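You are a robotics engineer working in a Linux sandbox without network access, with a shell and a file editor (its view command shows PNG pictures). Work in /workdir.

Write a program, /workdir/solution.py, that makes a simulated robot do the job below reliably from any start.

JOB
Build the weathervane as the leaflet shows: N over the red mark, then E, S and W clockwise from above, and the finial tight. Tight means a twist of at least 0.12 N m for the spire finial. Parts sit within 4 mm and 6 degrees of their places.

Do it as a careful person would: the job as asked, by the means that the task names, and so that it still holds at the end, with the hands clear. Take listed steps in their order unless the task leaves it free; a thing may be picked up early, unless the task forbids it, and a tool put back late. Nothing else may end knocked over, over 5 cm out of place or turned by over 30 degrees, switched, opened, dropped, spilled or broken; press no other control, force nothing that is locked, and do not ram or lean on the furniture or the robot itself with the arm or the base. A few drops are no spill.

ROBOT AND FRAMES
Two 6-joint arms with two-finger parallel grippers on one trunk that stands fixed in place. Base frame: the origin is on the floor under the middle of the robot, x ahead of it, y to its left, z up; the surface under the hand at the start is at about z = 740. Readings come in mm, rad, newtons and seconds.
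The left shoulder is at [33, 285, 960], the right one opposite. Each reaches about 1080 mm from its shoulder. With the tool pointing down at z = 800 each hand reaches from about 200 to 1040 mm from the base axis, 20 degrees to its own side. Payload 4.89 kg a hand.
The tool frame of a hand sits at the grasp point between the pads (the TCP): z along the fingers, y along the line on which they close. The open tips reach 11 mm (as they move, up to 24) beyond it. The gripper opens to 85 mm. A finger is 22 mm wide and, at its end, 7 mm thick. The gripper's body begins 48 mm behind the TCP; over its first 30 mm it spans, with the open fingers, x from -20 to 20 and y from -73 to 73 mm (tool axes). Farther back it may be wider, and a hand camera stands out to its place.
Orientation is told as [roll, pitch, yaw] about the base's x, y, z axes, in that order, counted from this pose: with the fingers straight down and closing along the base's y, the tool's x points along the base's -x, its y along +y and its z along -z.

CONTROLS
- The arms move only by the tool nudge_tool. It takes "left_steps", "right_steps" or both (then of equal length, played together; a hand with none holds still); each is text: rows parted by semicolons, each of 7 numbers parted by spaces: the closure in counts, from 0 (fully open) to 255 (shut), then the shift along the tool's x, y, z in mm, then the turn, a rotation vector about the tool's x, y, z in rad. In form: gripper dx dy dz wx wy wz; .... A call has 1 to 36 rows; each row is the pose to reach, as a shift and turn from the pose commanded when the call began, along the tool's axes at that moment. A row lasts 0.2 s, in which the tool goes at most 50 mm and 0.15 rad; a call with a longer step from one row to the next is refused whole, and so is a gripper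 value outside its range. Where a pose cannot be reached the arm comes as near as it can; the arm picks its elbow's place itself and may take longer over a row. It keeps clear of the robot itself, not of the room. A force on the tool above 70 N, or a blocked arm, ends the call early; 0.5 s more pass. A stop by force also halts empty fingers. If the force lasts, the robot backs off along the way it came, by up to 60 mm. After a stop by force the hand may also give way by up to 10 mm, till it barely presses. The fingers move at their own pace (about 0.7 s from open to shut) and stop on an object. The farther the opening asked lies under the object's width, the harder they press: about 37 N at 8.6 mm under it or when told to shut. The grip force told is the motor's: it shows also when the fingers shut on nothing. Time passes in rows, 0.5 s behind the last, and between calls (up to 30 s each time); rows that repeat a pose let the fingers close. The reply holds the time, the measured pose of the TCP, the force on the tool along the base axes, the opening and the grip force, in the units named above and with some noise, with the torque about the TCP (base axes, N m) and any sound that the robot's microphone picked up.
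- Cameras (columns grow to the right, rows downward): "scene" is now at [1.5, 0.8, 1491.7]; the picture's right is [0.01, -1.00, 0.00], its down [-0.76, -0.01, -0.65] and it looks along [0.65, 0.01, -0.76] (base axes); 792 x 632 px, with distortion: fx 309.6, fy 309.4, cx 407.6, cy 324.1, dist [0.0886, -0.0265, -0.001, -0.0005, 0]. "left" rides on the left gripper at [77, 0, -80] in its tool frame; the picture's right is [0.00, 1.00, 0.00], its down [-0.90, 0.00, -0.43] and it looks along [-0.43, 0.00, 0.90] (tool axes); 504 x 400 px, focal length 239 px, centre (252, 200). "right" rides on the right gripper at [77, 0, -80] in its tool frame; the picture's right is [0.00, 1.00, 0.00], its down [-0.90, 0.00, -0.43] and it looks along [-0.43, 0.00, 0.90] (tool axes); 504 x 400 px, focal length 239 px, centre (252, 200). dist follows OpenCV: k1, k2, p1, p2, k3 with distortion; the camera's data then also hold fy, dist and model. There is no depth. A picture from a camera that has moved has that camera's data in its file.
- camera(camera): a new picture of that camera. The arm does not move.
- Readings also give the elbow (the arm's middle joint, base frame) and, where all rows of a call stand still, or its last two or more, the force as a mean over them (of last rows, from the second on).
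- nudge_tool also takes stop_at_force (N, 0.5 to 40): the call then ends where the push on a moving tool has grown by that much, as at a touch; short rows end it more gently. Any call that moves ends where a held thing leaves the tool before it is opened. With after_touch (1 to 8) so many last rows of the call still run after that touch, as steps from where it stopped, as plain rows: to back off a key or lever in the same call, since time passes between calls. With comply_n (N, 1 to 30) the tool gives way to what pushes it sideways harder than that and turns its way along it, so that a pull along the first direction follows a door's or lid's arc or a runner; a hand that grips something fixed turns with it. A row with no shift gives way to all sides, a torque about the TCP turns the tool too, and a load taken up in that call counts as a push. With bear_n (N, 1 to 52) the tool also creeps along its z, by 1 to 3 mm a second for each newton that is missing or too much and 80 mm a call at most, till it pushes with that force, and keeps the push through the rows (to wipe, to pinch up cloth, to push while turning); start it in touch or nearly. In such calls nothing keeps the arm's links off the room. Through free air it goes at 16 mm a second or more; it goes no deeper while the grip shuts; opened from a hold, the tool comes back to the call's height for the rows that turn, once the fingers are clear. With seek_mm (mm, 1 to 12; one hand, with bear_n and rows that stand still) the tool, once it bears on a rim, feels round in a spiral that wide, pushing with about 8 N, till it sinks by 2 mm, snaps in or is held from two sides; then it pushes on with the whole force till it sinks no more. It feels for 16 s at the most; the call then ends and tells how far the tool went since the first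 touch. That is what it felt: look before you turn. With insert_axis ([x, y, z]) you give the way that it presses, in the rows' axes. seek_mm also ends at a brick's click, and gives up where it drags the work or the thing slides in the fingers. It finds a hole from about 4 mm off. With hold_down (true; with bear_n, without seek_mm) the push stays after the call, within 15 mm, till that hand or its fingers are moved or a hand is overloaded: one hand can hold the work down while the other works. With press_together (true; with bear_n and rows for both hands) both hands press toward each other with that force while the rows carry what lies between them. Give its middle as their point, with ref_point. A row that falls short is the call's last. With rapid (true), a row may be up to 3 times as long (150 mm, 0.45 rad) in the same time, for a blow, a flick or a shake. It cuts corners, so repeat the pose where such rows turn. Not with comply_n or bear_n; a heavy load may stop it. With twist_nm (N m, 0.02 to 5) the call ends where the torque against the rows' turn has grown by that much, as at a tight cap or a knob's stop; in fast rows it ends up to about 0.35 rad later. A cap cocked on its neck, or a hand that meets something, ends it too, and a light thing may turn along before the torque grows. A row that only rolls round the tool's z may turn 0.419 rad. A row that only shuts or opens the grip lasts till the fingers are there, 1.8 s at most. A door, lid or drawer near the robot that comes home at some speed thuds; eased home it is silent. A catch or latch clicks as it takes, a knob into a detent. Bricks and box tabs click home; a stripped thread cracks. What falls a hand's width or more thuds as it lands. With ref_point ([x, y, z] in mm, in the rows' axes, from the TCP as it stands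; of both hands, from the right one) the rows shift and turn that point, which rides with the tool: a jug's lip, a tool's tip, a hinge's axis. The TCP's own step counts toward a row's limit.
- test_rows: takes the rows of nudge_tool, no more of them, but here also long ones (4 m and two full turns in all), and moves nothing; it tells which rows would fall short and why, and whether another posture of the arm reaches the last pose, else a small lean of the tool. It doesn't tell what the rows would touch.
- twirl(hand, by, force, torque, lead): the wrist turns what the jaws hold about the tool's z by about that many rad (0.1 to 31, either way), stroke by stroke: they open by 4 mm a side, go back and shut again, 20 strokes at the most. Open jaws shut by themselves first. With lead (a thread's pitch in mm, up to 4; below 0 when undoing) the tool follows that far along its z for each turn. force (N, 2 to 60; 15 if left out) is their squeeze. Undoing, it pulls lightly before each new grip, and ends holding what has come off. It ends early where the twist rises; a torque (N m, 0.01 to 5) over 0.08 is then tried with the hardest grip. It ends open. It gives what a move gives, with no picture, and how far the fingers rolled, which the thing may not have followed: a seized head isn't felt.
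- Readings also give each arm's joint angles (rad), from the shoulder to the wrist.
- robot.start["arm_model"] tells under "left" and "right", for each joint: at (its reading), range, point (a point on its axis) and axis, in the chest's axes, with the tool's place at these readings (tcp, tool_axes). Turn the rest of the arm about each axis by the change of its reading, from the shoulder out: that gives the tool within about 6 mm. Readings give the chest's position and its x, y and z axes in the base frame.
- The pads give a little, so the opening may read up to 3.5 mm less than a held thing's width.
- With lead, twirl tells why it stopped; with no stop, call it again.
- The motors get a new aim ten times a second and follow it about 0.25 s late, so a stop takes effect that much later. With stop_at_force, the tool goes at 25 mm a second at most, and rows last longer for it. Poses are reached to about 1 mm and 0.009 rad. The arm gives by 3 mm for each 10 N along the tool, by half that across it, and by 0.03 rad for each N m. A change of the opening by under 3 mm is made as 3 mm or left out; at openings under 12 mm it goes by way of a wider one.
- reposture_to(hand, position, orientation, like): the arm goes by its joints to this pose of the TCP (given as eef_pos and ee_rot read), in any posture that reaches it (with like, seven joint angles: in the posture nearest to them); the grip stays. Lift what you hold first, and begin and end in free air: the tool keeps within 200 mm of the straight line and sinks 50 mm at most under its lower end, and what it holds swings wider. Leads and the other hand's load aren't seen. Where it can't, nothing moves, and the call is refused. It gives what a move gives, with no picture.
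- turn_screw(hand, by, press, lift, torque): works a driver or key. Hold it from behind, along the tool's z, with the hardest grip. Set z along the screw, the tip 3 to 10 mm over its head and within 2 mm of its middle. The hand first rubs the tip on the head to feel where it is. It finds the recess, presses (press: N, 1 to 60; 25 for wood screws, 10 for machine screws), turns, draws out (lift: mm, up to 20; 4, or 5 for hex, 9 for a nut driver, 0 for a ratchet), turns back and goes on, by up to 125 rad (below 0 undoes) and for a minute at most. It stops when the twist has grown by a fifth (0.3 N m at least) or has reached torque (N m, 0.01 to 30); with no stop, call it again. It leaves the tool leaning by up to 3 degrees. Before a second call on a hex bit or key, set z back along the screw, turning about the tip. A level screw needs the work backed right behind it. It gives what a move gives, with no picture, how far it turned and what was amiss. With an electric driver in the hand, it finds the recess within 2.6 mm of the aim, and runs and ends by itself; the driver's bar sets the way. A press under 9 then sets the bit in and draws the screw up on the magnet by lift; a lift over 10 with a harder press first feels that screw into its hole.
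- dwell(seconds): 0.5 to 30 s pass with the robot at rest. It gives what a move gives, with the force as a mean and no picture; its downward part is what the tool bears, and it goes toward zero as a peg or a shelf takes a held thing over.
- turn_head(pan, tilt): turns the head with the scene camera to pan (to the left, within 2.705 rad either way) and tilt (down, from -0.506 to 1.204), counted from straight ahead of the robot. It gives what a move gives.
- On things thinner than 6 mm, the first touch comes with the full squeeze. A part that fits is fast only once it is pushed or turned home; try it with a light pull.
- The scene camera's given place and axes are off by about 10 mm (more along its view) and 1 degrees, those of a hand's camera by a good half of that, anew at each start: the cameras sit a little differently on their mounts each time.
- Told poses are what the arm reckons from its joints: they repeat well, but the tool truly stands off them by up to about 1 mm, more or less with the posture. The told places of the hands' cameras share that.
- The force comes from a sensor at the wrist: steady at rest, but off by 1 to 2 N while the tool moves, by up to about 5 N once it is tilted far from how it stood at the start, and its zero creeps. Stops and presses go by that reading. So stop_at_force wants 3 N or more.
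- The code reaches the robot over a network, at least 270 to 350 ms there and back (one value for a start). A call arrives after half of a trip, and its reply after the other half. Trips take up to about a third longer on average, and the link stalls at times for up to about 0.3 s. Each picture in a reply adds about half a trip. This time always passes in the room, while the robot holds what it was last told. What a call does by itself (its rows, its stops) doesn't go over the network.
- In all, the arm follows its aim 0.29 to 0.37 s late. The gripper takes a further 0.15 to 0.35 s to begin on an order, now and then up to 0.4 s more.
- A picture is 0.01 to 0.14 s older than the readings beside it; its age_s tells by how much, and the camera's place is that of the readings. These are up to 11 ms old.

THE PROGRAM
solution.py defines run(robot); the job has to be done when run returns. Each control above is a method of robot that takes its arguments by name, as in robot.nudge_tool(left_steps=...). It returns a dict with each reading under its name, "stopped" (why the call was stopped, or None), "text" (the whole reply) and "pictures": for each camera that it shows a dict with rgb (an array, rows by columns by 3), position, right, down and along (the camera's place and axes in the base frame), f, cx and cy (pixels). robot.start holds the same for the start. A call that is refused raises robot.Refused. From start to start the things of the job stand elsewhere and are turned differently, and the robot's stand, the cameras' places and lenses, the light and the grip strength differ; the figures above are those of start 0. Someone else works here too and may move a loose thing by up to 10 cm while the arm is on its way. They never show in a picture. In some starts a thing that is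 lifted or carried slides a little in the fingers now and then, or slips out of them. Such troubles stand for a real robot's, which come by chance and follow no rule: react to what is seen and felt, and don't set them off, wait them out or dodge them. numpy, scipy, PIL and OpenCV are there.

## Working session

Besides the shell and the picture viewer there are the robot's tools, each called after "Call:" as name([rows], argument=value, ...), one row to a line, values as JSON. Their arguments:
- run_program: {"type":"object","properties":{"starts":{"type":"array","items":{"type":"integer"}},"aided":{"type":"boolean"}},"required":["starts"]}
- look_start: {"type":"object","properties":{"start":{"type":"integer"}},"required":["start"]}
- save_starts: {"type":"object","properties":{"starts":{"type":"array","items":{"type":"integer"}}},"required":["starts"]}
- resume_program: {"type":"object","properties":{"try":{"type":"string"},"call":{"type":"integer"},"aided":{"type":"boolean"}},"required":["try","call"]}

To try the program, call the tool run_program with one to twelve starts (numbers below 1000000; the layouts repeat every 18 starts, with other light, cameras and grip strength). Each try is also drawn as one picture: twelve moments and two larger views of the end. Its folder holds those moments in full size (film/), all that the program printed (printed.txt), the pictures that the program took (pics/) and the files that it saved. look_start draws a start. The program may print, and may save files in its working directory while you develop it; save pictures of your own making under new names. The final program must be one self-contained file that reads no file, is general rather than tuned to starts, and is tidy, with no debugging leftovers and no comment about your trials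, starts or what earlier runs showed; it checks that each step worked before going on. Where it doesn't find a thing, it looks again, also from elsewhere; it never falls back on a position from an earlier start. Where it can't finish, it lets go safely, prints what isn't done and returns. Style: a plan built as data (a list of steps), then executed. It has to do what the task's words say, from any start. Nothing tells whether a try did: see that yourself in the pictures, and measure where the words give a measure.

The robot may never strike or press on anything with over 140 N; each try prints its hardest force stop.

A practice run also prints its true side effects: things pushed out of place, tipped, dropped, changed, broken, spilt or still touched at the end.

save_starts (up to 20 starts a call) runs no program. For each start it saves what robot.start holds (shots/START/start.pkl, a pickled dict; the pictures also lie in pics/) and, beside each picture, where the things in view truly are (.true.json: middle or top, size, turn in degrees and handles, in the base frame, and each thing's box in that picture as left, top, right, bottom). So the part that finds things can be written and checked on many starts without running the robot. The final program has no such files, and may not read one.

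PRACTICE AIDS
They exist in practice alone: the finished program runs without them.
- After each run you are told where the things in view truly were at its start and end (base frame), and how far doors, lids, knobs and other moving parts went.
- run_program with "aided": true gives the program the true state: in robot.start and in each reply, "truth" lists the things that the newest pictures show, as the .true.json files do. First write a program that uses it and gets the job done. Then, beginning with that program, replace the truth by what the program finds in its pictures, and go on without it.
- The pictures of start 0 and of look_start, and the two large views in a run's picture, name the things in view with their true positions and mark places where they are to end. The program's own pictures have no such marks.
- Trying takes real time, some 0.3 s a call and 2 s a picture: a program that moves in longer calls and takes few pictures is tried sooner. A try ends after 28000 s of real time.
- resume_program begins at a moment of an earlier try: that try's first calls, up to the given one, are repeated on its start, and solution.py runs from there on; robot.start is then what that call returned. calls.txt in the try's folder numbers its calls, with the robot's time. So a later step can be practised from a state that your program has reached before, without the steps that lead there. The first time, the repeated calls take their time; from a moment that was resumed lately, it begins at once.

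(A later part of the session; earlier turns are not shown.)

```bash
cd /workdir/dev && cat s3_vision.py
```

```text
# ---------------------------------------------------------------- pictures

MOUNT = shift(77, 0, -80.4) @ turn("y", -25.49) @ turn("z", 90)
Thing = namedtuple("Thing", "shape frame")
Outline = namedtuple("Outline", "points pixels normals paints")


def ramp(values, low, high):
    return np.clip((values - low) / (high - low), 0, 1)


class Camera:
    """What is learnt of a hand camera: its offset from the told place, and the table's colour in it."""

    def __init__(self):
        self.correction = np.eye(4)
        self.tone = np.zeros(3, np.float32)

    def balance(self, views):
        spots = np.array(list(product(range(400, 1000, 15), range(-500, 500, 15), [TABLE])))
        colours = np.log(np.vstack([view.read(view.smooth, spots)[view.sees(spots)] for view in views]) + 6)
        self.tone = np.median(colours - colours[:, 1:2], axis=0) + np.median(colours[:, 1])


class View:
    """A picture of a hand camera, with the hand's pose and opening at that moment."""

    def __init__(self, picture, camera, tcp, gap):
        self.smooth = cv2.GaussianBlur(picture["rgb"].astype(np.float32), (0, 0), 0.6)
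        self.size = np.array(self.smooth.shape[1::-1])
        self.focal = picture["f"]
        self.centre = np.array([picture["cx"], picture["cy"]]) - 0.5
        axes = np.c_[picture["right"], picture["down"], picture["along"]]
        self.tool = pose(axes @ MOUNT[:3, :3].T, tcp)
        self.camera = camera
        self.hand = [Thing(hand_shape(round(gap)), self.tool)]

    @property
    def frame(self):
        return self.tool @ MOUNT @ self.camera.correction

    def project(self, local):
        """Pixels of points in the camera's frame."""
        return local[..., :2] / np.maximum(local[..., 2:], 5) * self.focal + self.centre

    def pixels(self, points):
        return self.project(carried(inverse(self.frame), points))

    def rays(self, pixels):
        return unit(np.c_[(pixels - self.centre) / self.focal, np.ones(len(pixels))]) @ self.frame[:3, :3].T

    def read(self, image, points):
        columns, rows = np.clip(self.pixels(points).round(), 0, self.size - 1).astype(int).T
        return image[rows, columns]

    def sees(self, points):
        return self.read(self.open, points) > 0

    def cover(self, things):
        """The pixels that the things' solids cover, for each paint."""
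        masks = np.zeros((len(PAINTS), *self.size[::-1]), np.uint8)
        for shape, frame in things:
            for solid in shape.solids:
                local = carried(inverse(self.frame) @ frame, solid.points)
                if local[:, 2].max() > 20:
                    corners = cv2.convexHull(self.project(local).round().astype(np.int32))
                    cv2.fillConvexPoly(masks[PAINTS.index(solid.paint)], corners, 1)
        return masks

    @property
    def open(self):
        """The pixels that show the room rather than the hand."""
        hidden = cv2.dilate(self.cover(self.hand).max(0), np.ones((5, 5)))
        return np.pad(1 - hidden[1:-1, 1:-1], 1)

    @cached_property
    def paints(self):
        """For each paint and pixel, how much the pixel looks like that paint, from 0 to 1."""
        r, light, b = np.moveaxis(np.log(self.smooth + 6) - self.camera.tone, 2, 0)
        warm, yellow = r - light, light - b
        green = ramp(-warm, 0.14, 0.28) * ramp(yellow, -0.2, -0.1)
        red = ramp(warm - 1.2 * yellow, 0.25, 0.45)
        copper = ramp(warm - 0.7 * yellow, 0.05, 0.12) * ramp(warm, 0.14, 0.22) * (1 - red)
        brass = ramp(yellow - warm, 0.08, 0.18) * ramp(yellow, 0.12, 0.22) * (1 - green)
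        plain = np.clip(1 - green - red - copper - brass, 0, 1)
        dark = plain * ramp(-light, 0.5, 0.8) * ramp(-warm - yellow, -0.4, -0.25)
        wood = (plain - dark) * ramp(warm + yellow, 0.08, 0.18)
        grey = plain - dark - wood
        around = cv2.medianBlur(self.smooth[:, :, 1].astype(np.uint8), 81) + 6.0
        white = grey * ramp(0.3 * np.log((self.smooth[:, :, 1] + 6) / around) - yellow, 0.04, 0.08)
        steel = grey * ramp(-warm - yellow, 0.05, 0.12) * ramp(-light, -0.1, 0.1)
        sheet = grey * ramp(-yellow, 0.02, 0.05) * ramp(light, -0.3, -0.1)
        ink = cv2.morphologyEx(self.smooth[:, :, 1], cv2.MORPH_BLACKHAT, np.ones((7, 7))) > 20
        paper = cv2.morphologyEx(sheet, cv2.MORPH_CLOSE, np.ones((9, 9)))
        paper *= ramp(cv2.GaussianBlur(paper * ink, (0, 0), 20), 0.005, 0.02)
        closed = cv2.morphologyEx(light, cv2.MORPH_CLOSE, np.ones((31, 31)))
        hole = ramp(closed - light, 0.25, 0.55) * ramp(-light, 0.6, 1.0)
        return np.array([wood, copper * (1 - hole / 2), brass, green, red, dark, white, steel, paper, hole],
                        np.float32)

    def evidence(self, others):
        """What speaks for and against each paint; nothing where the hand or other things are seen."""
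        masks = np.array([cv2.dilate(mask, np.ones((5, 5))) for mask in self.cover(others)])
        return (self.paints - 0.3) * self.open * (1 - np.minimum(2 * (masks * self.paints).max(0), 1))

    def cast(self, things, pixels):
        """For each pixel the distance to the first solid of the things, and that solid."""
        rays = self.rays(pixels)
        depth, first = np.full(len(rays), np.inf), np.full(len(rays), None)
        for shape, frame in (*self.hand, *things):
            eye, local = carried(inverse(frame), self.frame[:3, 3]), rays @ frame[:3, :3]
            for solid in shape.in_line(eye, local):
                entry = solid.entry(eye, local)
                first[entry < depth] = solid
                depth = np.minimum(depth, entry)
        return depth, first

    def outline(self, thing, others):
        """Visible points of the thing's outlines, with their outward normals in the picture."""
        to_camera = inverse(self.frame) @ thing.frame
        eye = inverse(to_camera)[:3, 3]
        points, normals, solids = [], [], []
        for solid in thing.shape.solids:
            local = carried(to_camera, solid.points)
            if local[:, 2].min() < 10 or not solid.shows(eye):
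                continue
            pixels = self.project(local)
            a = cv2.convexHull(pixels.astype(np.float32), returnPoints=False)[:, 0]
            b = np.roll(a, -1)
            lengths = np.linalg.norm(pixels[b] - pixels[a], axis=1)
            ends = np.cumsum(lengths)
            marks = np.arange(1, ends[-1], max(2, ends[-1] / 250))
            edge = np.searchsorted(ends, marks)
            share = ((ends[edge] - marks) / lengths[edge])[:, None]
            points.append(solid.points[a[edge]] * share + solid.points[b[edge]] * (1 - share))
            normals.append(unit(pixels[b[edge]] - pixels[a[edge]])[:, ::-1] * (1, -1))
            solids += [solid] * len(edge)
        if not solids:
            return None
        points, normals, solids = np.vstack(points), np.vstack(normals), np.array(solids)
        pixels = self.project(carried(to_camera, points))
        depth, met = self.cast([thing, *others], np.vstack([pixels - 0.4 * normals, pixels + 2 * normals]))
        count = len(points)
        keep = (met[:count] == solids) & [not b or b.paint != a.paint for a, b in zip(solids, met[count:])]
        keep &= ((depth[count:] > np.linalg.norm(points - eye, axis=1) - 6)
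                 | [s.facing is not None for s in solids])
        keep &= ((pixels > 3) & (pixels < self.size - 4)).all(1)
        paints = np.array([PAINTS.index(s.paint) for s in solids])
        return Outline(points[keep], pixels[keep], normals[keep], paints[keep]) if keep.any() else None

    def edges(self, line, reach):
        """How far along its normal each outline point's edge lies, and how clear that edge is."""
        steps = np.arange(-reach - 3, reach + 3.1, 0.5)
        spots = (line.pixels[:, None] + line.normals[:, None] * steps[:, None]).astype(np.float32)
        colour = cv2.remap(self.smooth, spots, None, cv2.INTER_CUBIC, borderMode=cv2.BORDER_REPLICATE)
        change = colour[:, 7:-5] - colour[:, 5:-7]
        grey = change.mean(2, keepdims=True)
        strength = np.sqrt(grey[..., 0] ** 2 + 4 * ((change - grey) ** 2).sum(2))
        columns, rows = np.moveaxis(np.clip(spots.round(), 0, self.size - 1).astype(int), 2, 0)
        paint = self.paints[line.paints[:, None], rows, columns]
        inside = np.maximum(paint[:, 2:-10], paint[:, 4:-8])
        trust = 0.1 + np.clip(inside - np.minimum(paint[:, 9:-3], paint[:, 12:]), 0, 1)
        steps, each = steps[6:-6], np.arange(len(spots))
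        peak = (strength[:, 1:-1] >= np.maximum(strength[:, :-2], strength[:, 2:]))
        merit = (np.sqrt(strength) * trust * np.exp(-(steps / reach) ** 2))[:, 1:-1] * peak
        best = 1 + merit.argmax(1)
        before, top, after = (strength[each, best + k] for k in (-1, 0, 1))
        offset = steps[best] + 0.25 * np.clip((before - after) / np.minimum(before - 2 * top + after, -1e-6), -1, 1)
        return offset, peak.any(1) * ramp(top, 0, 8) ** 2 * np.minimum(2 * trust[each, best], 1)


@lru_cache(maxsize=None)
def hand_shape(gap, camera=False):
    boxes = hand_boxes(gap) if camera else np.delete(hand_boxes(gap), (3, 4, 5), axis=0)
    return Shape([Solid(corners, "dark") for corners in box_corners(boxes)], 3.0)


# ---------------------------------------------------------------- fitting

def fit(thing, views, others, slack, pivot=None, reaches=(6, 4, 3, 2), camera=None):
    """The pose that lays the thing's outlines on the pictures' edges, and the share of them that match.

    slack holds the expected shifts and turns along the pivot's axes. A given camera is calibrated too.
    """
    shape, frame = thing
    pivot = frame @ shift(*shape.middle) if pivot is None else pivot
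    stiffness = 1 / np.r_[slack[:3], np.radians(slack[3:]), 8, 8, 8, 0.012, 0.012, 0.012] ** 2
    moved, matched = np.zeros(6), 0.0
    for reach in reaches:
        rows = []
        for view in views:
            line = view.outline(Thing(shape, frame), others)
            if line:
                local = carried(inverse(view.frame) @ frame, line.points)
                pull = np.c_[line.normals, -(line.normals * local[:, :2]).sum(1) / local[:, 2]]
                pull *= view.focal / local[:, 2:]
                to_pivot = inverse(pivot @ screw(moved)) @ view.frame
                along = pull @ to_pivot[:3, :3].T
                mount = -np.c_[pull, np.cross(local, pull)] * (view.camera is camera)
                rows.append(np.c_[along, np.cross(carried(to_pivot, local), along), mount,
                                  np.transpose(view.edges(line, reach))])
        if not rows:
            return frame, 0.0
        slopes, offsets, clarity = np.split(np.vstack(rows), (12, 13), axis=1)
        offsets, clarity = offsets[:, 0], clarity[:, 0]
        so_far = np.r_[moved, unscrew(camera.correction) if camera else np.zeros(6)]
        step = np.zeros(12)
        for scale in reach / np.array([2, 2, 3, 4, 4, 4]):
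            weights = 0.25 * clarity / (1 + ((offsets - slopes @ step) / scale) ** 2)
            step = np.linalg.solve(slopes.T @ (slopes * weights[:, None]) + np.diag(stiffness),
                                   slopes.T @ (weights * offsets) - stiffness * so_far)
        moved = unscrew(screw(moved) @ screw(step[:6]))
        frame = pivot @ screw(moved) @ inverse(pivot) @ thing.frame
        if camera:
            camera.correction = camera.correction @ screw(step[6:])
        matched = np.mean(clarity * (abs(offsets - slopes @ step) < 1.2))
    return frame, matched


def exposure(thing, view, others):
    """How well the view shows each point of the thing's skin."""
    points, normals = carried(thing.frame, thing.shape.skin[0]), thing.shape.skin[1] @ thing.frame[:3, :3].T
    sight = view.frame[:3, 3] - points
    in_front = view.cast([thing, *others], view.pixels(points))[0] > np.linalg.norm(sight, axis=1) - 8
    return np.maximum((unit(sight) * normals).sum(1), 0) * view.sees(points) * in_front


def support(thing, views, others):
    """The share of the thing's visible skin that shows its paint; zero if too little is in view."""
    points, paints = carried(thing.frame, thing.shape.skin[0]), thing.shape.skin[2]
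    seen = total = 0.0
    for view in views:
        weights = exposure(thing, view, others)
        seen += weights @ view.read(np.moveaxis(view.paints, 0, 2), points)[np.arange(len(points)), paints]
        total += weights.sum()
    return seen / total if total > 10 else 0.0


def scores(shape, frames, clues):
    """For each pose, how much the clues (pairs of view and evidence) speak for the shape standing so."""
    points, normals, paints = shape.skin
    result = np.zeros(len(frames))
    for view, evidence in clues:
        relative = (inverse(view.frame) @ frames).astype(np.float32)
        x, y, z = np.moveaxis(relative[:, :3, :3] @ points.T + relative[:, :3, 3:], 1, 0)
        zoom = np.float32(view.focal) / np.maximum(z, 5)
        columns, rows = (np.clip(a * zoom + np.float32(c + 0.5), 0, n - 1).astype(np.int32)
                         for a, c, n in zip((x, y), view.centre, view.size))
        sight = -np.einsum("nji,nj->ni", relative[:, :3, :3], relative[:, :3, 3]) - shape.middle
        result += (np.maximum(unit(sight) @ normals.T, 0) * evidence[paints, rows, columns]).sum(1)
    return result


def jiggled(frames, middle, spread, random):
    """The poses shifted and turned at random about a point of theirs, along the room's axes."""
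    steps = random.normal(size=(len(frames), 6)) * spread
    result = frames.copy()
    result[:, :3, :3] = Rotation.from_rotvec(steps[:, 3:], degrees=True).as_matrix() @ frames[:, :3, :3]
    result[:, :3, 3] += steps[:, :3] + (frames - result)[:, :3, :3] @ middle
    return result


def anneal(shape, frames, clues, spread):
    """The best pose that grows out of the given ones by ever finer random changes, and its score."""
    random = np.random.default_rng(0)
    for share in (1, 0.7, 0.5, 0.35, 0.25, 0.15, 0.1):
        frames = frames[np.argsort(-scores(shape, frames, clues))[:20]]
        quarters = [frames[:3] @ shift(*shape.middle) @ turn("z", a) @ shift(*-shape.middle) for a in (90, 180, 270)]
        parents = np.repeat(np.vstack([frames, *quarters]), 10, axis=0)
        frames = np.vstack([frames, *quarters, jiggled(parents, shape.middle, share * np.array(spread), random)])
    final = scores(shape, frames, clues)
    return frames[final.argmax()], final.max()


def sightings(shape, clues, spots, count):
    """The spots of a grid where most views show the paint of the shape's first solid."""
    solid = shape.solids[0]
    flat = spots.reshape(-1, 3)
    votes = sum(view.read(evidence[PAINTS.index(solid.paint)], flat) for view, evidence in clues)
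    blur = solid.radius / 3 / np.linalg.norm(spots[1, 0, 0] - spots[0, 0, 0])
    votes = cv2.GaussianBlur(np.maximum(votes, 0).reshape(spots.shape[:3]), (0, 0), blur).ravel()
    found = []
    while len(found) < count and votes.max() > 0.1:
        found.append(flat[votes.argmax()])
        votes[np.linalg.norm((flat - found[-1])[:, :2], axis=1) < max(30, solid.radius)] = 0
    return found


def bore_seen(globe, views):
    """The globe's pose with its bore on the dark spot that the views show; None if they show none."""
    shape, frame = globe
    centred = frame @ shift(*shape.middle)
    count = np.arange(2000)
    heights, angles = count / 1000 - 0.9995, count * np.pi * (3 - np.sqrt(5))
    axes = np.c_[np.sqrt(1 - heights[:, None] ** 2) * np.c_[np.cos(angles), np.sin(angles)], heights]
    apart = np.degrees(np.arccos(np.clip(axes @ axes.T, -1, 1)))
    core, rim = apart < 11, (apart > 21) & (apart < 30)
    spot = core / core.sum(1, keepdims=True) - 3 * rim / rim.sum(1, keepdims=True)
    votes, clearest = np.zeros((2, len(axes)))
    for view, end in product(views, (1, -1)):
        points = centred[:3, 3] + end * axes * (shape.middle[2] - 1)
        square = ramp(end * (unit(view.frame[:3, 3] - points) * axes).sum(1), 0.35, 0.55)
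        dark = np.where(view.sees(points), view.read(view.paints[PAINTS.index("hole")], points), 1)
        clearest = np.maximum(clearest, square * (spot @ dark))
        votes += square * view.sees(points) * (np.maximum(spot @ dark, 0) - 0.2)
    best = votes.argmax()
    note("bore", votes[best], clearest[best])  # dev
    if votes[best] < 0.3 or clearest[best] < 0.65:
        return None
    axis = np.maximum(votes - 0.6 * votes[best], 0) * (apart[best] < 15) @ axes
    return pointed(centred, axis * np.sign(axis @ frame[:3, 2])) @ shift(*-shape.middle)


def measured(load, view, others):
    """A held thing with its pose in the hand as the view shows it. It can slide and turn between the pads."""
    shape, held = load
    pivot = view.tool @ shift(z=10)
    shown, whole = (exposure(Thing(shape, view.tool @ held), view, hiding).sum() for hiding in (others, []))
    if shown < 0.6 * whole:
        note("load hidden")  # dev
        return load

    def refined(frame):
        middle = pose(view.tool[:3, :3], carried(frame, shape.middle))
        frame, matched = fit(Thing(shape, frame), [view], others, (1.5, 0.3, 1.5, 0.3, 3, 0.3), middle)
        return matched * support(Thing(shape, frame), [view], others), frame

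    merit, frame = refined(view.tool @ held)
    note("load", merit, unscrew(inverse(pivot) @ frame @ inverse(held) @ inverse(view.tool) @ pivot) * [1, 1, 1, 57, 57, 57])  # dev
    offsets = range(-15, 16, 3)
    slides = np.array([shift(x, 0, z) @ turn("y", a) for a in range(-60, 61, 5) for x in offsets for z in offsets])
    starts = pivot @ slides @ inverse(pivot) @ view.tool @ held
    for start in starts[np.argsort(-scores(shape, starts, [(view, view.evidence(others))]))[:12:3]]:
        better, other = refined(start)
        if better > max(merit + 0.05 + difference(other, frame)[1] / 500, 0.4):
            merit, frame = better, other
            note("  slid", merit, unscrew(inverse(pivot) @ frame @ inverse(held) @ inverse(view.tool) @ pivot) * [1, 1, 1, 57, 57, 57])  # dev
    return Thing(shape, inverse(view.tool) @ frame)
```

```bash
cd /workdir/dev && cat s4_arm.py s5_world.py
```

```text
# ---------------------------------------------------------------- arms

SIDE = {"left": 1, "right": -1}
FULL_GAP = 85.0
Skeleton = namedtuple("Skeleton", "roll spare balls")


def arm_skeleton(hand, tool, strict=True):
    """The wrist's roll in rad, the reach to spare and balls (x, y, z, radius) that cover the arm.

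    None if the pose is out of reach, unless the arm is known to be there.
    """
    side = SIDE[hand]
    base = np.array([60.0, 420.0 * side, 960.0])
    pointing = tool[:3, 2]
    wrist = tool[:3, 3] - 242 * pointing
    radius = np.linalg.norm((wrist - base)[:2])
    swing = np.radians(heading(wrist - base)) + side * np.arcsin(134 / max(radius, 134))
    ahead = np.array([np.cos(swing), np.sin(swing), 0.0])
    across = np.cross(UP, ahead)
    link = unit(np.cross(pointing, across))
    knuckle = wrist - 100 * link
    out, high = (knuckle - base) @ ahead, knuckle[2] - base[2]
    span = np.hypot(out, high)
    level = np.cross(link, pointing)
    roll = np.arctan2(np.cross(level, tool[:3, 1]) @ pointing, level @ tool[:3, 1])
    if strict and not (radius > 200 and abs(pointing @ across) < 0.95 and 220 < span < 816.9 and abs(roll) < 2.9):
        return None
    rise = np.arctan2(high, out) + np.arccos(min(1, (425 ** 2 + span ** 2 - 392 ** 2) / (850 * span)))
    inward = -side * across
    elbow = base + 425 * (np.cos(rise) * ahead + np.sin(rise) * UP)
    links = ((base + 138 * inward, elbow + 138 * inward, 70, 8),
             (elbow + 150 * inward, elbow, 70, 4),
             (elbow, knuckle - 127 * inward, 52, 10),
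             (knuckle - 140 * inward, knuckle, 52, 5),
             (knuckle - 15 * link, wrist, 52, 4),
             (wrist - 15 * pointing, wrist + 95 * pointing, 48, 4))
    return Skeleton(roll, 818 - span, np.vstack([np.c_[np.linspace(a, b, n), np.full(n, r)] for a, b, r, n in links]))


def tip_reach(gap):
    """How far the finger tips stand beyond the TCP at this opening."""
    return 24 - 13 * min(1.0, max(gap, 0.0) / FULL_GAP) ** 2.4


def hand_boxes(gap):
    """Boxes (low corner, high corner) that cover the hand, in the tool frame."""
    tip, half = tip_reach(gap), gap / 2
    boxes = [((-20, -27, -64), (20, 27, -48)), ((-20, -43, -110), (20, 43, -62)),
             ((-38, -38, -150), (38, 38, -100)), ((-53, -19, -122), (-27, 19, -81)),
             ((62, -13, -114), (92, 13, -81)), ((35, -6, -125), (66, 6, -98))]
    finger = [((-11, half, tip - 38), (11, half + 7.5, tip)),
              ((-8, half, tip - 44), (8, half + 15, tip - 5)),
              ((-16, half + 1, tip - 58), (16, half + 20, tip - 36)),
              ((-16, half + 10, tip - 62), (16, half + 33, tip - 42)),
              ((-20, 8 + half / 3, -95), (20, 60 + half / 3, tip - 56))]
    boxes += finger + [((a[0], -b[1], a[2]), (b[0], -a[1], b[2])) for a, b in finger]
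    return np.array(boxes, float)


def box_corners(boxes):
    picks = np.array(list(product((0, 1), repeat=3)))
    return boxes[:, picks, np.arange(3)]


class Obstacles:
    """What an arm has to keep clear of: the things, the table, the walls beyond it and the other arm."""

    def __init__(self, things, floor=-np.inf, table=None, other_arm=None):
        self.points = np.vstack([np.zeros((1, 3))] + [carried(frame, shape.surface) for shape, frame in things])
        self.tree = cKDTree(self.points)
        self.floor = floor
        self.table = table
        self.other_arm = other_arm

    def to_boxes(self, frame, boxes):
        """The distance from each box to the nearest thing or the table, up to 25 mm."""
        corners = box_corners(boxes)
        least = np.minimum(carried(frame, corners)[:, :, 2].min(1) - self.floor, 25)
        low, high = corners.min((0, 1)) - 25, corners.max((0, 1)) + 25
        near = self.tree.query_ball_point(carried(frame, (low + high) / 2), np.linalg.norm(high - low) / 2)
        local = carried(inverse(frame), self.points[near])
        local = local[((local > low) & (local < high)).all(1)]
        if len(local):
            outside = np.maximum(np.maximum(boxes[:, :1] - local, local - boxes[:, 1:]), 0)
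            least = np.minimum(least, np.sqrt((outside ** 2).sum(2).min(1)))
        return least

    def to_arm(self, hand, tool):
        """The arm's clearance less a margin; minus infinity where it cannot reach."""
        skeleton = arm_skeleton(hand, tool)
        if skeleton is None:
            return -np.inf
        balls = skeleton.balls
        things = np.minimum(self.tree.query(balls[:, :3], distance_upper_bound=120)[0], balls[:, 2] - TABLE)
        things = (things - balls[:, 3]).min()
        balls = np.vstack([balls, np.c_[carried(tool, [(0, 0, -45), (20, 0, -100)]), (80, 80)]])
        low, high = np.array([-200, self.table[0, 1] - 150]), self.table[1] + 25
        walls = (np.minimum(balls[:, :2] - low, high - balls[:, :2]) - balls[:, 3:]).min()
        trunk = (np.linalg.norm(balls[-15:, :2], axis=1) - balls[-15:, 3]).min() - 170
        apart = np.linalg.norm(balls[:, None, :3] - self.other_arm[:, :3], axis=2)
        apart = (apart - balls[:, 3:] - self.other_arm[:, 3]).min()
        return min(things - 8, walls, trunk, apart - 15, skeleton.spare)

    def clearances(self, hand, tool, gap, load=None):
        """The clearances of the arm, of each of the hand's boxes and of the load's."""
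        arm = self.to_arm(hand, tool)
        if arm == -np.inf:
            return np.array([arm])
        carrying = self.to_boxes(tool @ load.frame, load.shape.boxes) if load else []
        return np.r_[arm, self.to_boxes(tool, hand_boxes(gap)), carrying]

    def tightness(self, hand, tools, gap):
        """A cost that grows as the hand passes closer to things; infinite where it is too close."""
        least = 25.0
        for tool in tools:
            least = np.minimum(least, self.clearances(hand, tool, gap))
            if least.min() < 1:
                return np.inf
        return np.sum(20 / least - 0.8)

    def way(self, hand, start, goal, gap, load, room):
        """The shortest of some ways between two poses that leaves this much room, as a list of poses; or None."""
        def exits(tool):
            lifts = [(0, 0, height) for height in (880, 950, 1020, 1090, 1160)]
            lifts += [(x, y, 1060) for x, y in ((150, 0), (-150, 0), (0, 150), (0, -150))]
            return [shift(x, y, height - tool[2, 3]) @ tool for x, y, height in lifts if height > tool[2, 3] + 10]

        groups = [[start, goal], exits(start),
                  [pose(tool[:3, :3], (600, 150 * SIDE[hand], 1100)) for tool in (start, goal, tool_pose(UP))],
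                  exits(goal)]
        stops = [tool for group in groups for tool in group]
        margins = [self.clearances(hand, tool, gap, load) - 1 for tool in (start, goal)]

        def clear(tool):
            """Near its ends a way may be as tight as they are."""
            eased = [margin + room / 150 * np.dot(difference(end, tool), (1, 2)) for end, margin in zip(stops, margins)]
            return (self.clearances(hand, tool, gap, load) > np.minimum(np.minimum(*eased), room)).all()

        @lru_cache(maxsize=None)
        def leg(a, b):
            poses = route(hand, stops[a], stops[b], 15)
            if poses and all(map(clear, poses)):
                poses = route(hand, stops[a], stops[b])
                return poses and poses + poses[-1:]
            return None

        def legs(picks):
            return list(zip(picks, picks[1:]))

        bounds = np.cumsum([len(group) for group in groups])
        ways = [[0, *filter(None, picks), 1] for picks in product(*([0, *range(*span)] for span in legs(bounds)))]
        for way in sorted(ways, key=lambda w: sum(np.linalg.norm((stops[a] - stops[b])[:3, 3]) + 20 for a, b in legs(w))):
            if leg(*way[:2]) and leg(*way[-2:]) and all(leg(*ends) for ends in legs(way)):
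                return [tool for ends in legs(way) for tool in leg(*ends)]
        return None


def backed(hand, tool, distance):
    """The tool drawn back along its fingers by so much, or as far as the arm reaches."""
    tools = (tool @ shift(z=-back) for back in np.linspace(distance, 0, 6))
    return next((other for other in tools if arm_skeleton(hand, other)), tool)


def route(hand, start, goal, step=45.0):
    """Poses along a straight line, turning the way round that the wrist allows; None if none does."""
    swing = unscrew(pose(goal[:3, :3] @ start[:3, :3].T))[3:]
    for spin in (0, -np.sign(swing[2]) * 2 * np.pi):
        def at(share):
            rotation = Rotation.from_rotvec(spin * share * UP) * Rotation.from_rotvec(swing * share)
            return pose(rotation.as_matrix() @ start[:3, :3], start[:3, 3] + share * (goal - start)[:3, 3])
        fastest = max(difference(at(s), at(s + 0.05))[1] for s in np.arange(0, 1, 0.05)) * 20
        count = max(1, int(np.ceil(max(difference(start, goal)[0] / step, fastest / 7.8))))
        poses = [at((i + 1) / count) for i in range(count)]
        skeletons = [arm_skeleton(hand, p) for p in poses]
        if all(skeletons) and np.all(np.abs(np.diff([s.roll for s in skeletons])) < 1):
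            return poses
    return None


class Arm:
    """One arm: its readings, its camera, what it holds, and its elementary moves."""

    def __init__(self, robot, hand):
        self.robot = robot
        self.hand = hand
        self.readings = robot.start
        self.aim = self.tool
        self.closure = 0
        self.camera = Camera()
        self.load = None
        self.width = 0.0

    @property
    def tool(self):
        rotation = Rotation.from_euler("xyz", self.readings[self.hand + "_ee_rot"]).as_matrix()
        return pose(rotation, self.readings[self.hand + "_eef_pos"]) @ turn("y", 180)

    @property
    def gap(self):
        return self.readings[self.hand + "_finger_gap"]

    @property
    def force(self):
        return np.array(self.readings[self.hand + "_wrist_force"])

    @property
    def grip(self):
        return Grip(0, inverse(self.load.frame), self.width)

    def play(self, poses, **options):
        """Runs through the poses; returns why the arm was stopped, or None."""
        while poses:
            steps = [unscrew(inverse(self.aim) @ p) for p in poses[:20]]
            rows = "; ".join(" ".join([str(self.closure)] + [f"{v:.5f}" for v in s]) for s in steps)
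            self.readings = self.robot.nudge_tool(**{self.hand + "_steps": rows}, **options)
            self.aim, poses = poses[len(steps) - 1], poses[len(steps):]
            off, askew = difference(self.aim, self.tool)
            if self.load and self.gap < max(self.width - 4, self.width / 2):
                note(self.hand, "LOST", self.gap, self.tool[:3, 3], self.readings["stopped"])  # dev
                self.aim, self.load = self.tool, None
                raise Trouble("the part left the fingers")
            if self.readings["stopped"] or off > 8 or askew > 3:
                note(self.hand, "stop", re.sub("; the commanded.*|stopped in | .(left|right) hand.|on the tool changed.*", "", self.readings["stopped"] or ""), unscrew(inverse(self.aim) @ self.tool)[:3], self.force)  # dev
                self.aim = self.tool
                return self.readings["stopped"] or "the arm fell short"
            if not options and not poses:
                self.aim = between(self.aim, self.tool, 0.25)
        return None

    def line(self, goal, step=30.0, **options):
        distance, angle = difference(self.aim, goal)
        count = max(1, int(np.ceil(max(distance / step, angle / 7.8))))
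        return self.play([between(self.aim, goal, (i + 1) / count) for i in range(count)] + [goal], **options)

    def rest(self):
        """The force on the tool, as a mean at a standstill."""
        self.readings = self.robot.dwell(seconds=0.5)
        return self.force

    def set_gap(self, gap):
        self.closure = int(np.clip(round(255 * (1 - gap / FULL_GAP)), 0, 255))
        self.play([self.aim])

    def let_go(self, outside=None):
        """Opens the fingers and draws them back."""
        self.load = None
        self.set_gap(opening(self.width) - 4)
        self.line(backed(self.hand, self.aim, 50) if outside is None else outside, stop_at_force=15)

    def view(self):
        picture = self.robot.camera(camera=self.hand)
        keep(self, picture)  # dev
        return View(picture["pictures"][self.hand], self.camera, self.tool[:3, 3], self.gap)


# ---------------------------------------------------------------- the bench

FAIR, GOOD = 0.3, 0.55
UPRIGHT = [np.eye(4)]
ANYHOW = UPRIGHT + [turn("x", 90), turn("x", -90), turn("y", 90), turn("y", -90), turn("x", 180)]


@lru_cache(maxsize=None)
def telltale(name):
    """The solids by which a thing is sought. What a board's pegs hold tells its ends apart."""
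    if name not in FLAT[1:]:
        return SHAPES[name]
    return Shape(SHAPES[name].solids[:1]
                 + [SHAPES[names[0]].solids[0].placed(place) for names, place in STOCK.get(name, ())])


def levelled(name, frame):
    """The pose with the last errors taken out if the thing is seen to stand on the table or on a board."""
    middle = SHAPES[name].middle
    for other in symmetries(name):
        level = pointed(frame @ other @ shift(*middle), UP) @ shift(*-middle)
        for floor in (TABLE, TABLE + 18):
            if abs(level[2, 3] - floor) < 2 and difference(level, frame @ other)[1] < (7 if name in GLOBES else 3):
                return shift(z=floor - level[2, 3]) @ level
    return frame


class Bench:
    """Where the things on the table are, as far as the pictures have shown it."""

    def __init__(self):
        self.frames = {}
        self.mounted = []
        self.last_seen = {}
        self.table = np.array([[250.0, -540.0], [1030.0, 540.0]])

    def find_edges(self, views):
        """Moves the bounds of the table top, which begin at a safe guess, to where its colour ends."""
        for end, axis, lines in ((1, 0, range(950, 1400, 4)), (1, 1, range(480, 850, 4)),
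                                 (0, 0, range(100, 500, 4)), (0, 1, range(-900, -450, 4))):
            along = range(400, 1000, 10) if axis else range(-300, 500, 10)
            spots = np.array(list(product(lines, along, [TABLE])))[:, [axis, 1 - axis, 2]]
            outward = np.eye(3)[axis] * (12 if end else -12)
            steps, counts = np.zeros((2, len(spots)))
            for view in views:
                r, light, b = np.moveaxis(np.log(cv2.blur(view.smooth, (3, 3)) + 6) - view.camera.tone, 2, 0)
                table = np.exp(-((r - b) / 0.08) ** 2 - (light / 0.6) ** 2)
                seen = view.sees(spots - outward) & view.sees(spots + outward)
                steps += seen * (view.read(table, spots - outward) - view.read(table, spots + outward))
                counts += seen
            contrast = steps.reshape(len(lines), -1).sum(1) / (counts.reshape(len(lines), -1).sum(1) + 10)
            if contrast.max() > 0.2:
                self.table[end, axis] = lines[contrast.argmax()]

    def things(self, but=(), changed=()):
        frames = {**self.frames, **dict(changed)}
        return [Thing(SHAPES[name], frame) for name, frame in frames.items() if name not in but]

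    def moved(self, name, frame):
        """The poses that change if a thing stands so: the foot carries what is mounted on it."""
        riders = self.mounted if name == "foot" else []
        return {name: frame, **{rider: frame @ inverse(self.frames[name]) @ self.frames[rider] for rider in riders}}

    def enter(self, name, frame):
        """Takes note of a thing's pose, and that the table reaches at least as far as a thing that stands flat."""
        self.frames.update(self.moved(name, frame))
        self.last_seen[name] = frame[:3, 3]
        if name in FLAT:
            corners = np.vstack([carried(frame, SHAPES[name].points)[:, :2], self.table])
            self.table = np.array([corners.min(0), corners.max(0)])

    def refine(self, name, frame, views, but=(), slack=None):
        """The fitted pose, and how well it explains the pictures, from 0 to 1."""
        changed = self.moved(name, frame)
        slack = slack or ((20, 20, 0.3, 0.01, 0.01, 5) if name in FLAT else (5, 5, 5, 8, 8, 8))
        reaches = (24, 24, 16, 12, 8, 5, 3, 2) if name in FLAT[1:] else (6, 4, 3, 2)
        others = self.things([name, *but], changed)
        frame, matched = fit(Thing(SHAPES[name], frame), views, others, slack, reaches=reaches)
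        return frame, matched * support(Thing(telltale(name), frame), views, self.things([name, *but, *STOCK], changed))

    def update(self, name, views, slack=None):
        """Fits a thing anew to fresh views, trying other postures too where there is doubt."""
        frame, merit = self.refine(name, self.frames[name], views, slack=slack)
        note("update", len(views), merit, np.array(difference(frame, self.frames[name])), against(name, frame))  # dev
        if merit < GOOD and not slack and name not in GLOBES:
            clues = [(view, view.evidence(self.things([name, *STOCK]))) for view in views]
            for start in self.settle(name, carried(frame, SHAPES[name].middle), clues, ANYHOW)[:3]:
                other, better = self.refine(name, start, views)
                note("  other", better, np.array(difference(other, frame)), against(name, other))  # dev
                if better > merit + 0.03:
                    frame, merit = other, better
        if merit < FAIR:
            raise Trouble(f"the {name} is not where it was")
        self.enter(name, levelled(name, frame))

    def check(self, views):
        """Forgets the parts that are gone from their places, and follows the larger things to their new ones."""
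        for name in [name for name in self.frames if name not in self.mounted]:
            frame, merit = self.refine(name, self.frames[name], views)
            note("check", merit, against(name, frame))  # dev
            if merit > FAIR and difference(frame, self.frames[name])[0] > 4:
                self.enter(name, frame)
            if merit < GOOD and name in FLAT:
                self.find([name], views, least=merit + 0.1)
            elif merit < FAIR:
                del self.frames[name]

    def free_spots(self):
        """Some spots of the table in easy reach that are far from everything."""
        spots = np.array(list(product(range(420, 860, 20), range(-440, 460, 20), [TABLE])))
        tree = cKDTree(np.vstack([carried(frame, shape.surface)[:, :2] for shape, frame in self.things()]))
        room = np.minimum(tree.query(spots[:, :2])[0], np.minimum(spots[:, :2] - self.table[0],
                                                                    self.table[1] - spots[:, :2]).min(1))
        chosen = []
        for _ in range(4):
            chosen.append(spots[room.argmax()])
            room[np.linalg.norm(spots - chosen[-1], axis=1) < 120] = 0
        return chosen

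    def places(self, names, clues):
        """Where to try for such things: on the pegs that usually hold them, and where their paint is seen."""
        shape, flat = telltale(names[0]), names[0] in FLAT
        places = [carried(self.frames[board] @ place, shape.middle) for board in STOCK if board in self.frames
                  for held, place in STOCK[board] if names[0] in held]
        axes = [np.arange(low, high, 10 if flat else 4) for low, high in self.table.T]
        heights = TABLE + np.array([shape.middle[2]] if flat else (6, 18, 30, 42, 54))
        spots = np.stack(np.meshgrid(*axes, heights, indexing="ij"), axis=3)
        return places + [spot for spot in sightings(shape, clues, spots, 3 if flat else 8)
                         if all(np.linalg.norm(spot - place) > 25 for place in places)]

    def settle(self, name, place, clues, postures):
        """The pose near a place that the clues speak for most, for each posture."""
        shape = telltale(name)
        size = shape.solids[0].radius
        spread = (size / 8, size / 8, 0, 0, 0, 8) if name in FLAT else (4, 4, 4, 7, 7, 10)
        random = np.random.default_rng(0)
        found = []
        for posture in UPRIGHT if name in FLAT else postures:
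            frames = np.array([shift(*place) @ turn("z", yaw) @ posture @ shift(*-shape.middle)
                               for yaw in range(0, 360, 6)])
            frames = jiggled(np.repeat(frames, 12, axis=0), shape.middle, spread, random)
            found.append(anneal(shape, frames, clues, spread))
        return [frame for frame, _ in sorted(found, key=lambda pair: -pair[1])]

    def find(self, names, views, postures=UPRIGHT, least=FAIR):
        """Looks all over the table for things that resemble each other; returns those that it found."""
        clues = [(view, view.evidence(self.things([*names, *STOCK]))) for view in views]
        tries = [[max((self.refine(name, frame, views, names)
                       for frame in self.settle(name, place, clues, postures)[:3]), key=lambda pair: pair[1])
                  for name in names] for place in self.places(names, clues)]
        parts = Obstacles(self.things([*names, *FLAT]))
        rows, taken = [], []
        for row in sorted(tries, key=lambda row: -max(merit for _, merit in row)):
            best = np.argmax([merit for _, merit in row])
            points = carried(row[best][0], SHAPES[names[best]].surface[::5])
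            if all(np.mean(tree.query(points)[0] < 4) < 0.3 for tree in (parts.tree, *taken)):
                rows.append(row)
                taken.append(cKDTree(points))
        merits = np.array([[merit for _, merit in row] for row in rows]).reshape(-1, len(names))
        found = {names[k]: rows[i][k][0] for i, k in zip(*linear_sum_assignment(-merits)) if merits[i, k] > least}
        for name, frame in found.items():
            self.enter(name, frame)
        note("find", names, merits.max(0) if merits.size else None, [against(n, f) for n, f in found.items()])  # dev
        return found


def read_letter(frame, views):
    """Which letter the arm at this pose bears; None if no view shows it from the side."""
    view = max(views, key=lambda v: abs(unit(v.frame[:3, 3] - carried(frame, (64, 0, 27))) @ frame[:3, 1]))
    spots = np.array(list(product(range(45, 84), [0], range(12, 48))), float)
    seen = view.sees(carried(frame, spots))
    if abs(unit(view.frame[:3, 3] - carried(frame, (64, 0, 27))) @ frame[:3, 1]) < 0.4 or seen.mean() < 0.8:
        return None
    drawn = {name: np.any([solid.holds(spots) for solid in SHAPES[name].solids], axis=0) for name in LETTERS}
    likeness = {name: max(np.corrcoef(drawn[name][seen], -np.log(6 + view.read(
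        view.smooth[:, :, 1], carried(frame, spots[seen] + (dx, 0, dz)))))[0, 1]
        for dx, dz in product(range(-2, 3), range(-3, 4))) for name in LETTERS}
    note("letter", (100 * np.array(list(likeness.values()))).astype(int))  # dev
    return max(likeness, key=likeness.get) if max(likeness.values()) > 0.45 else None
```

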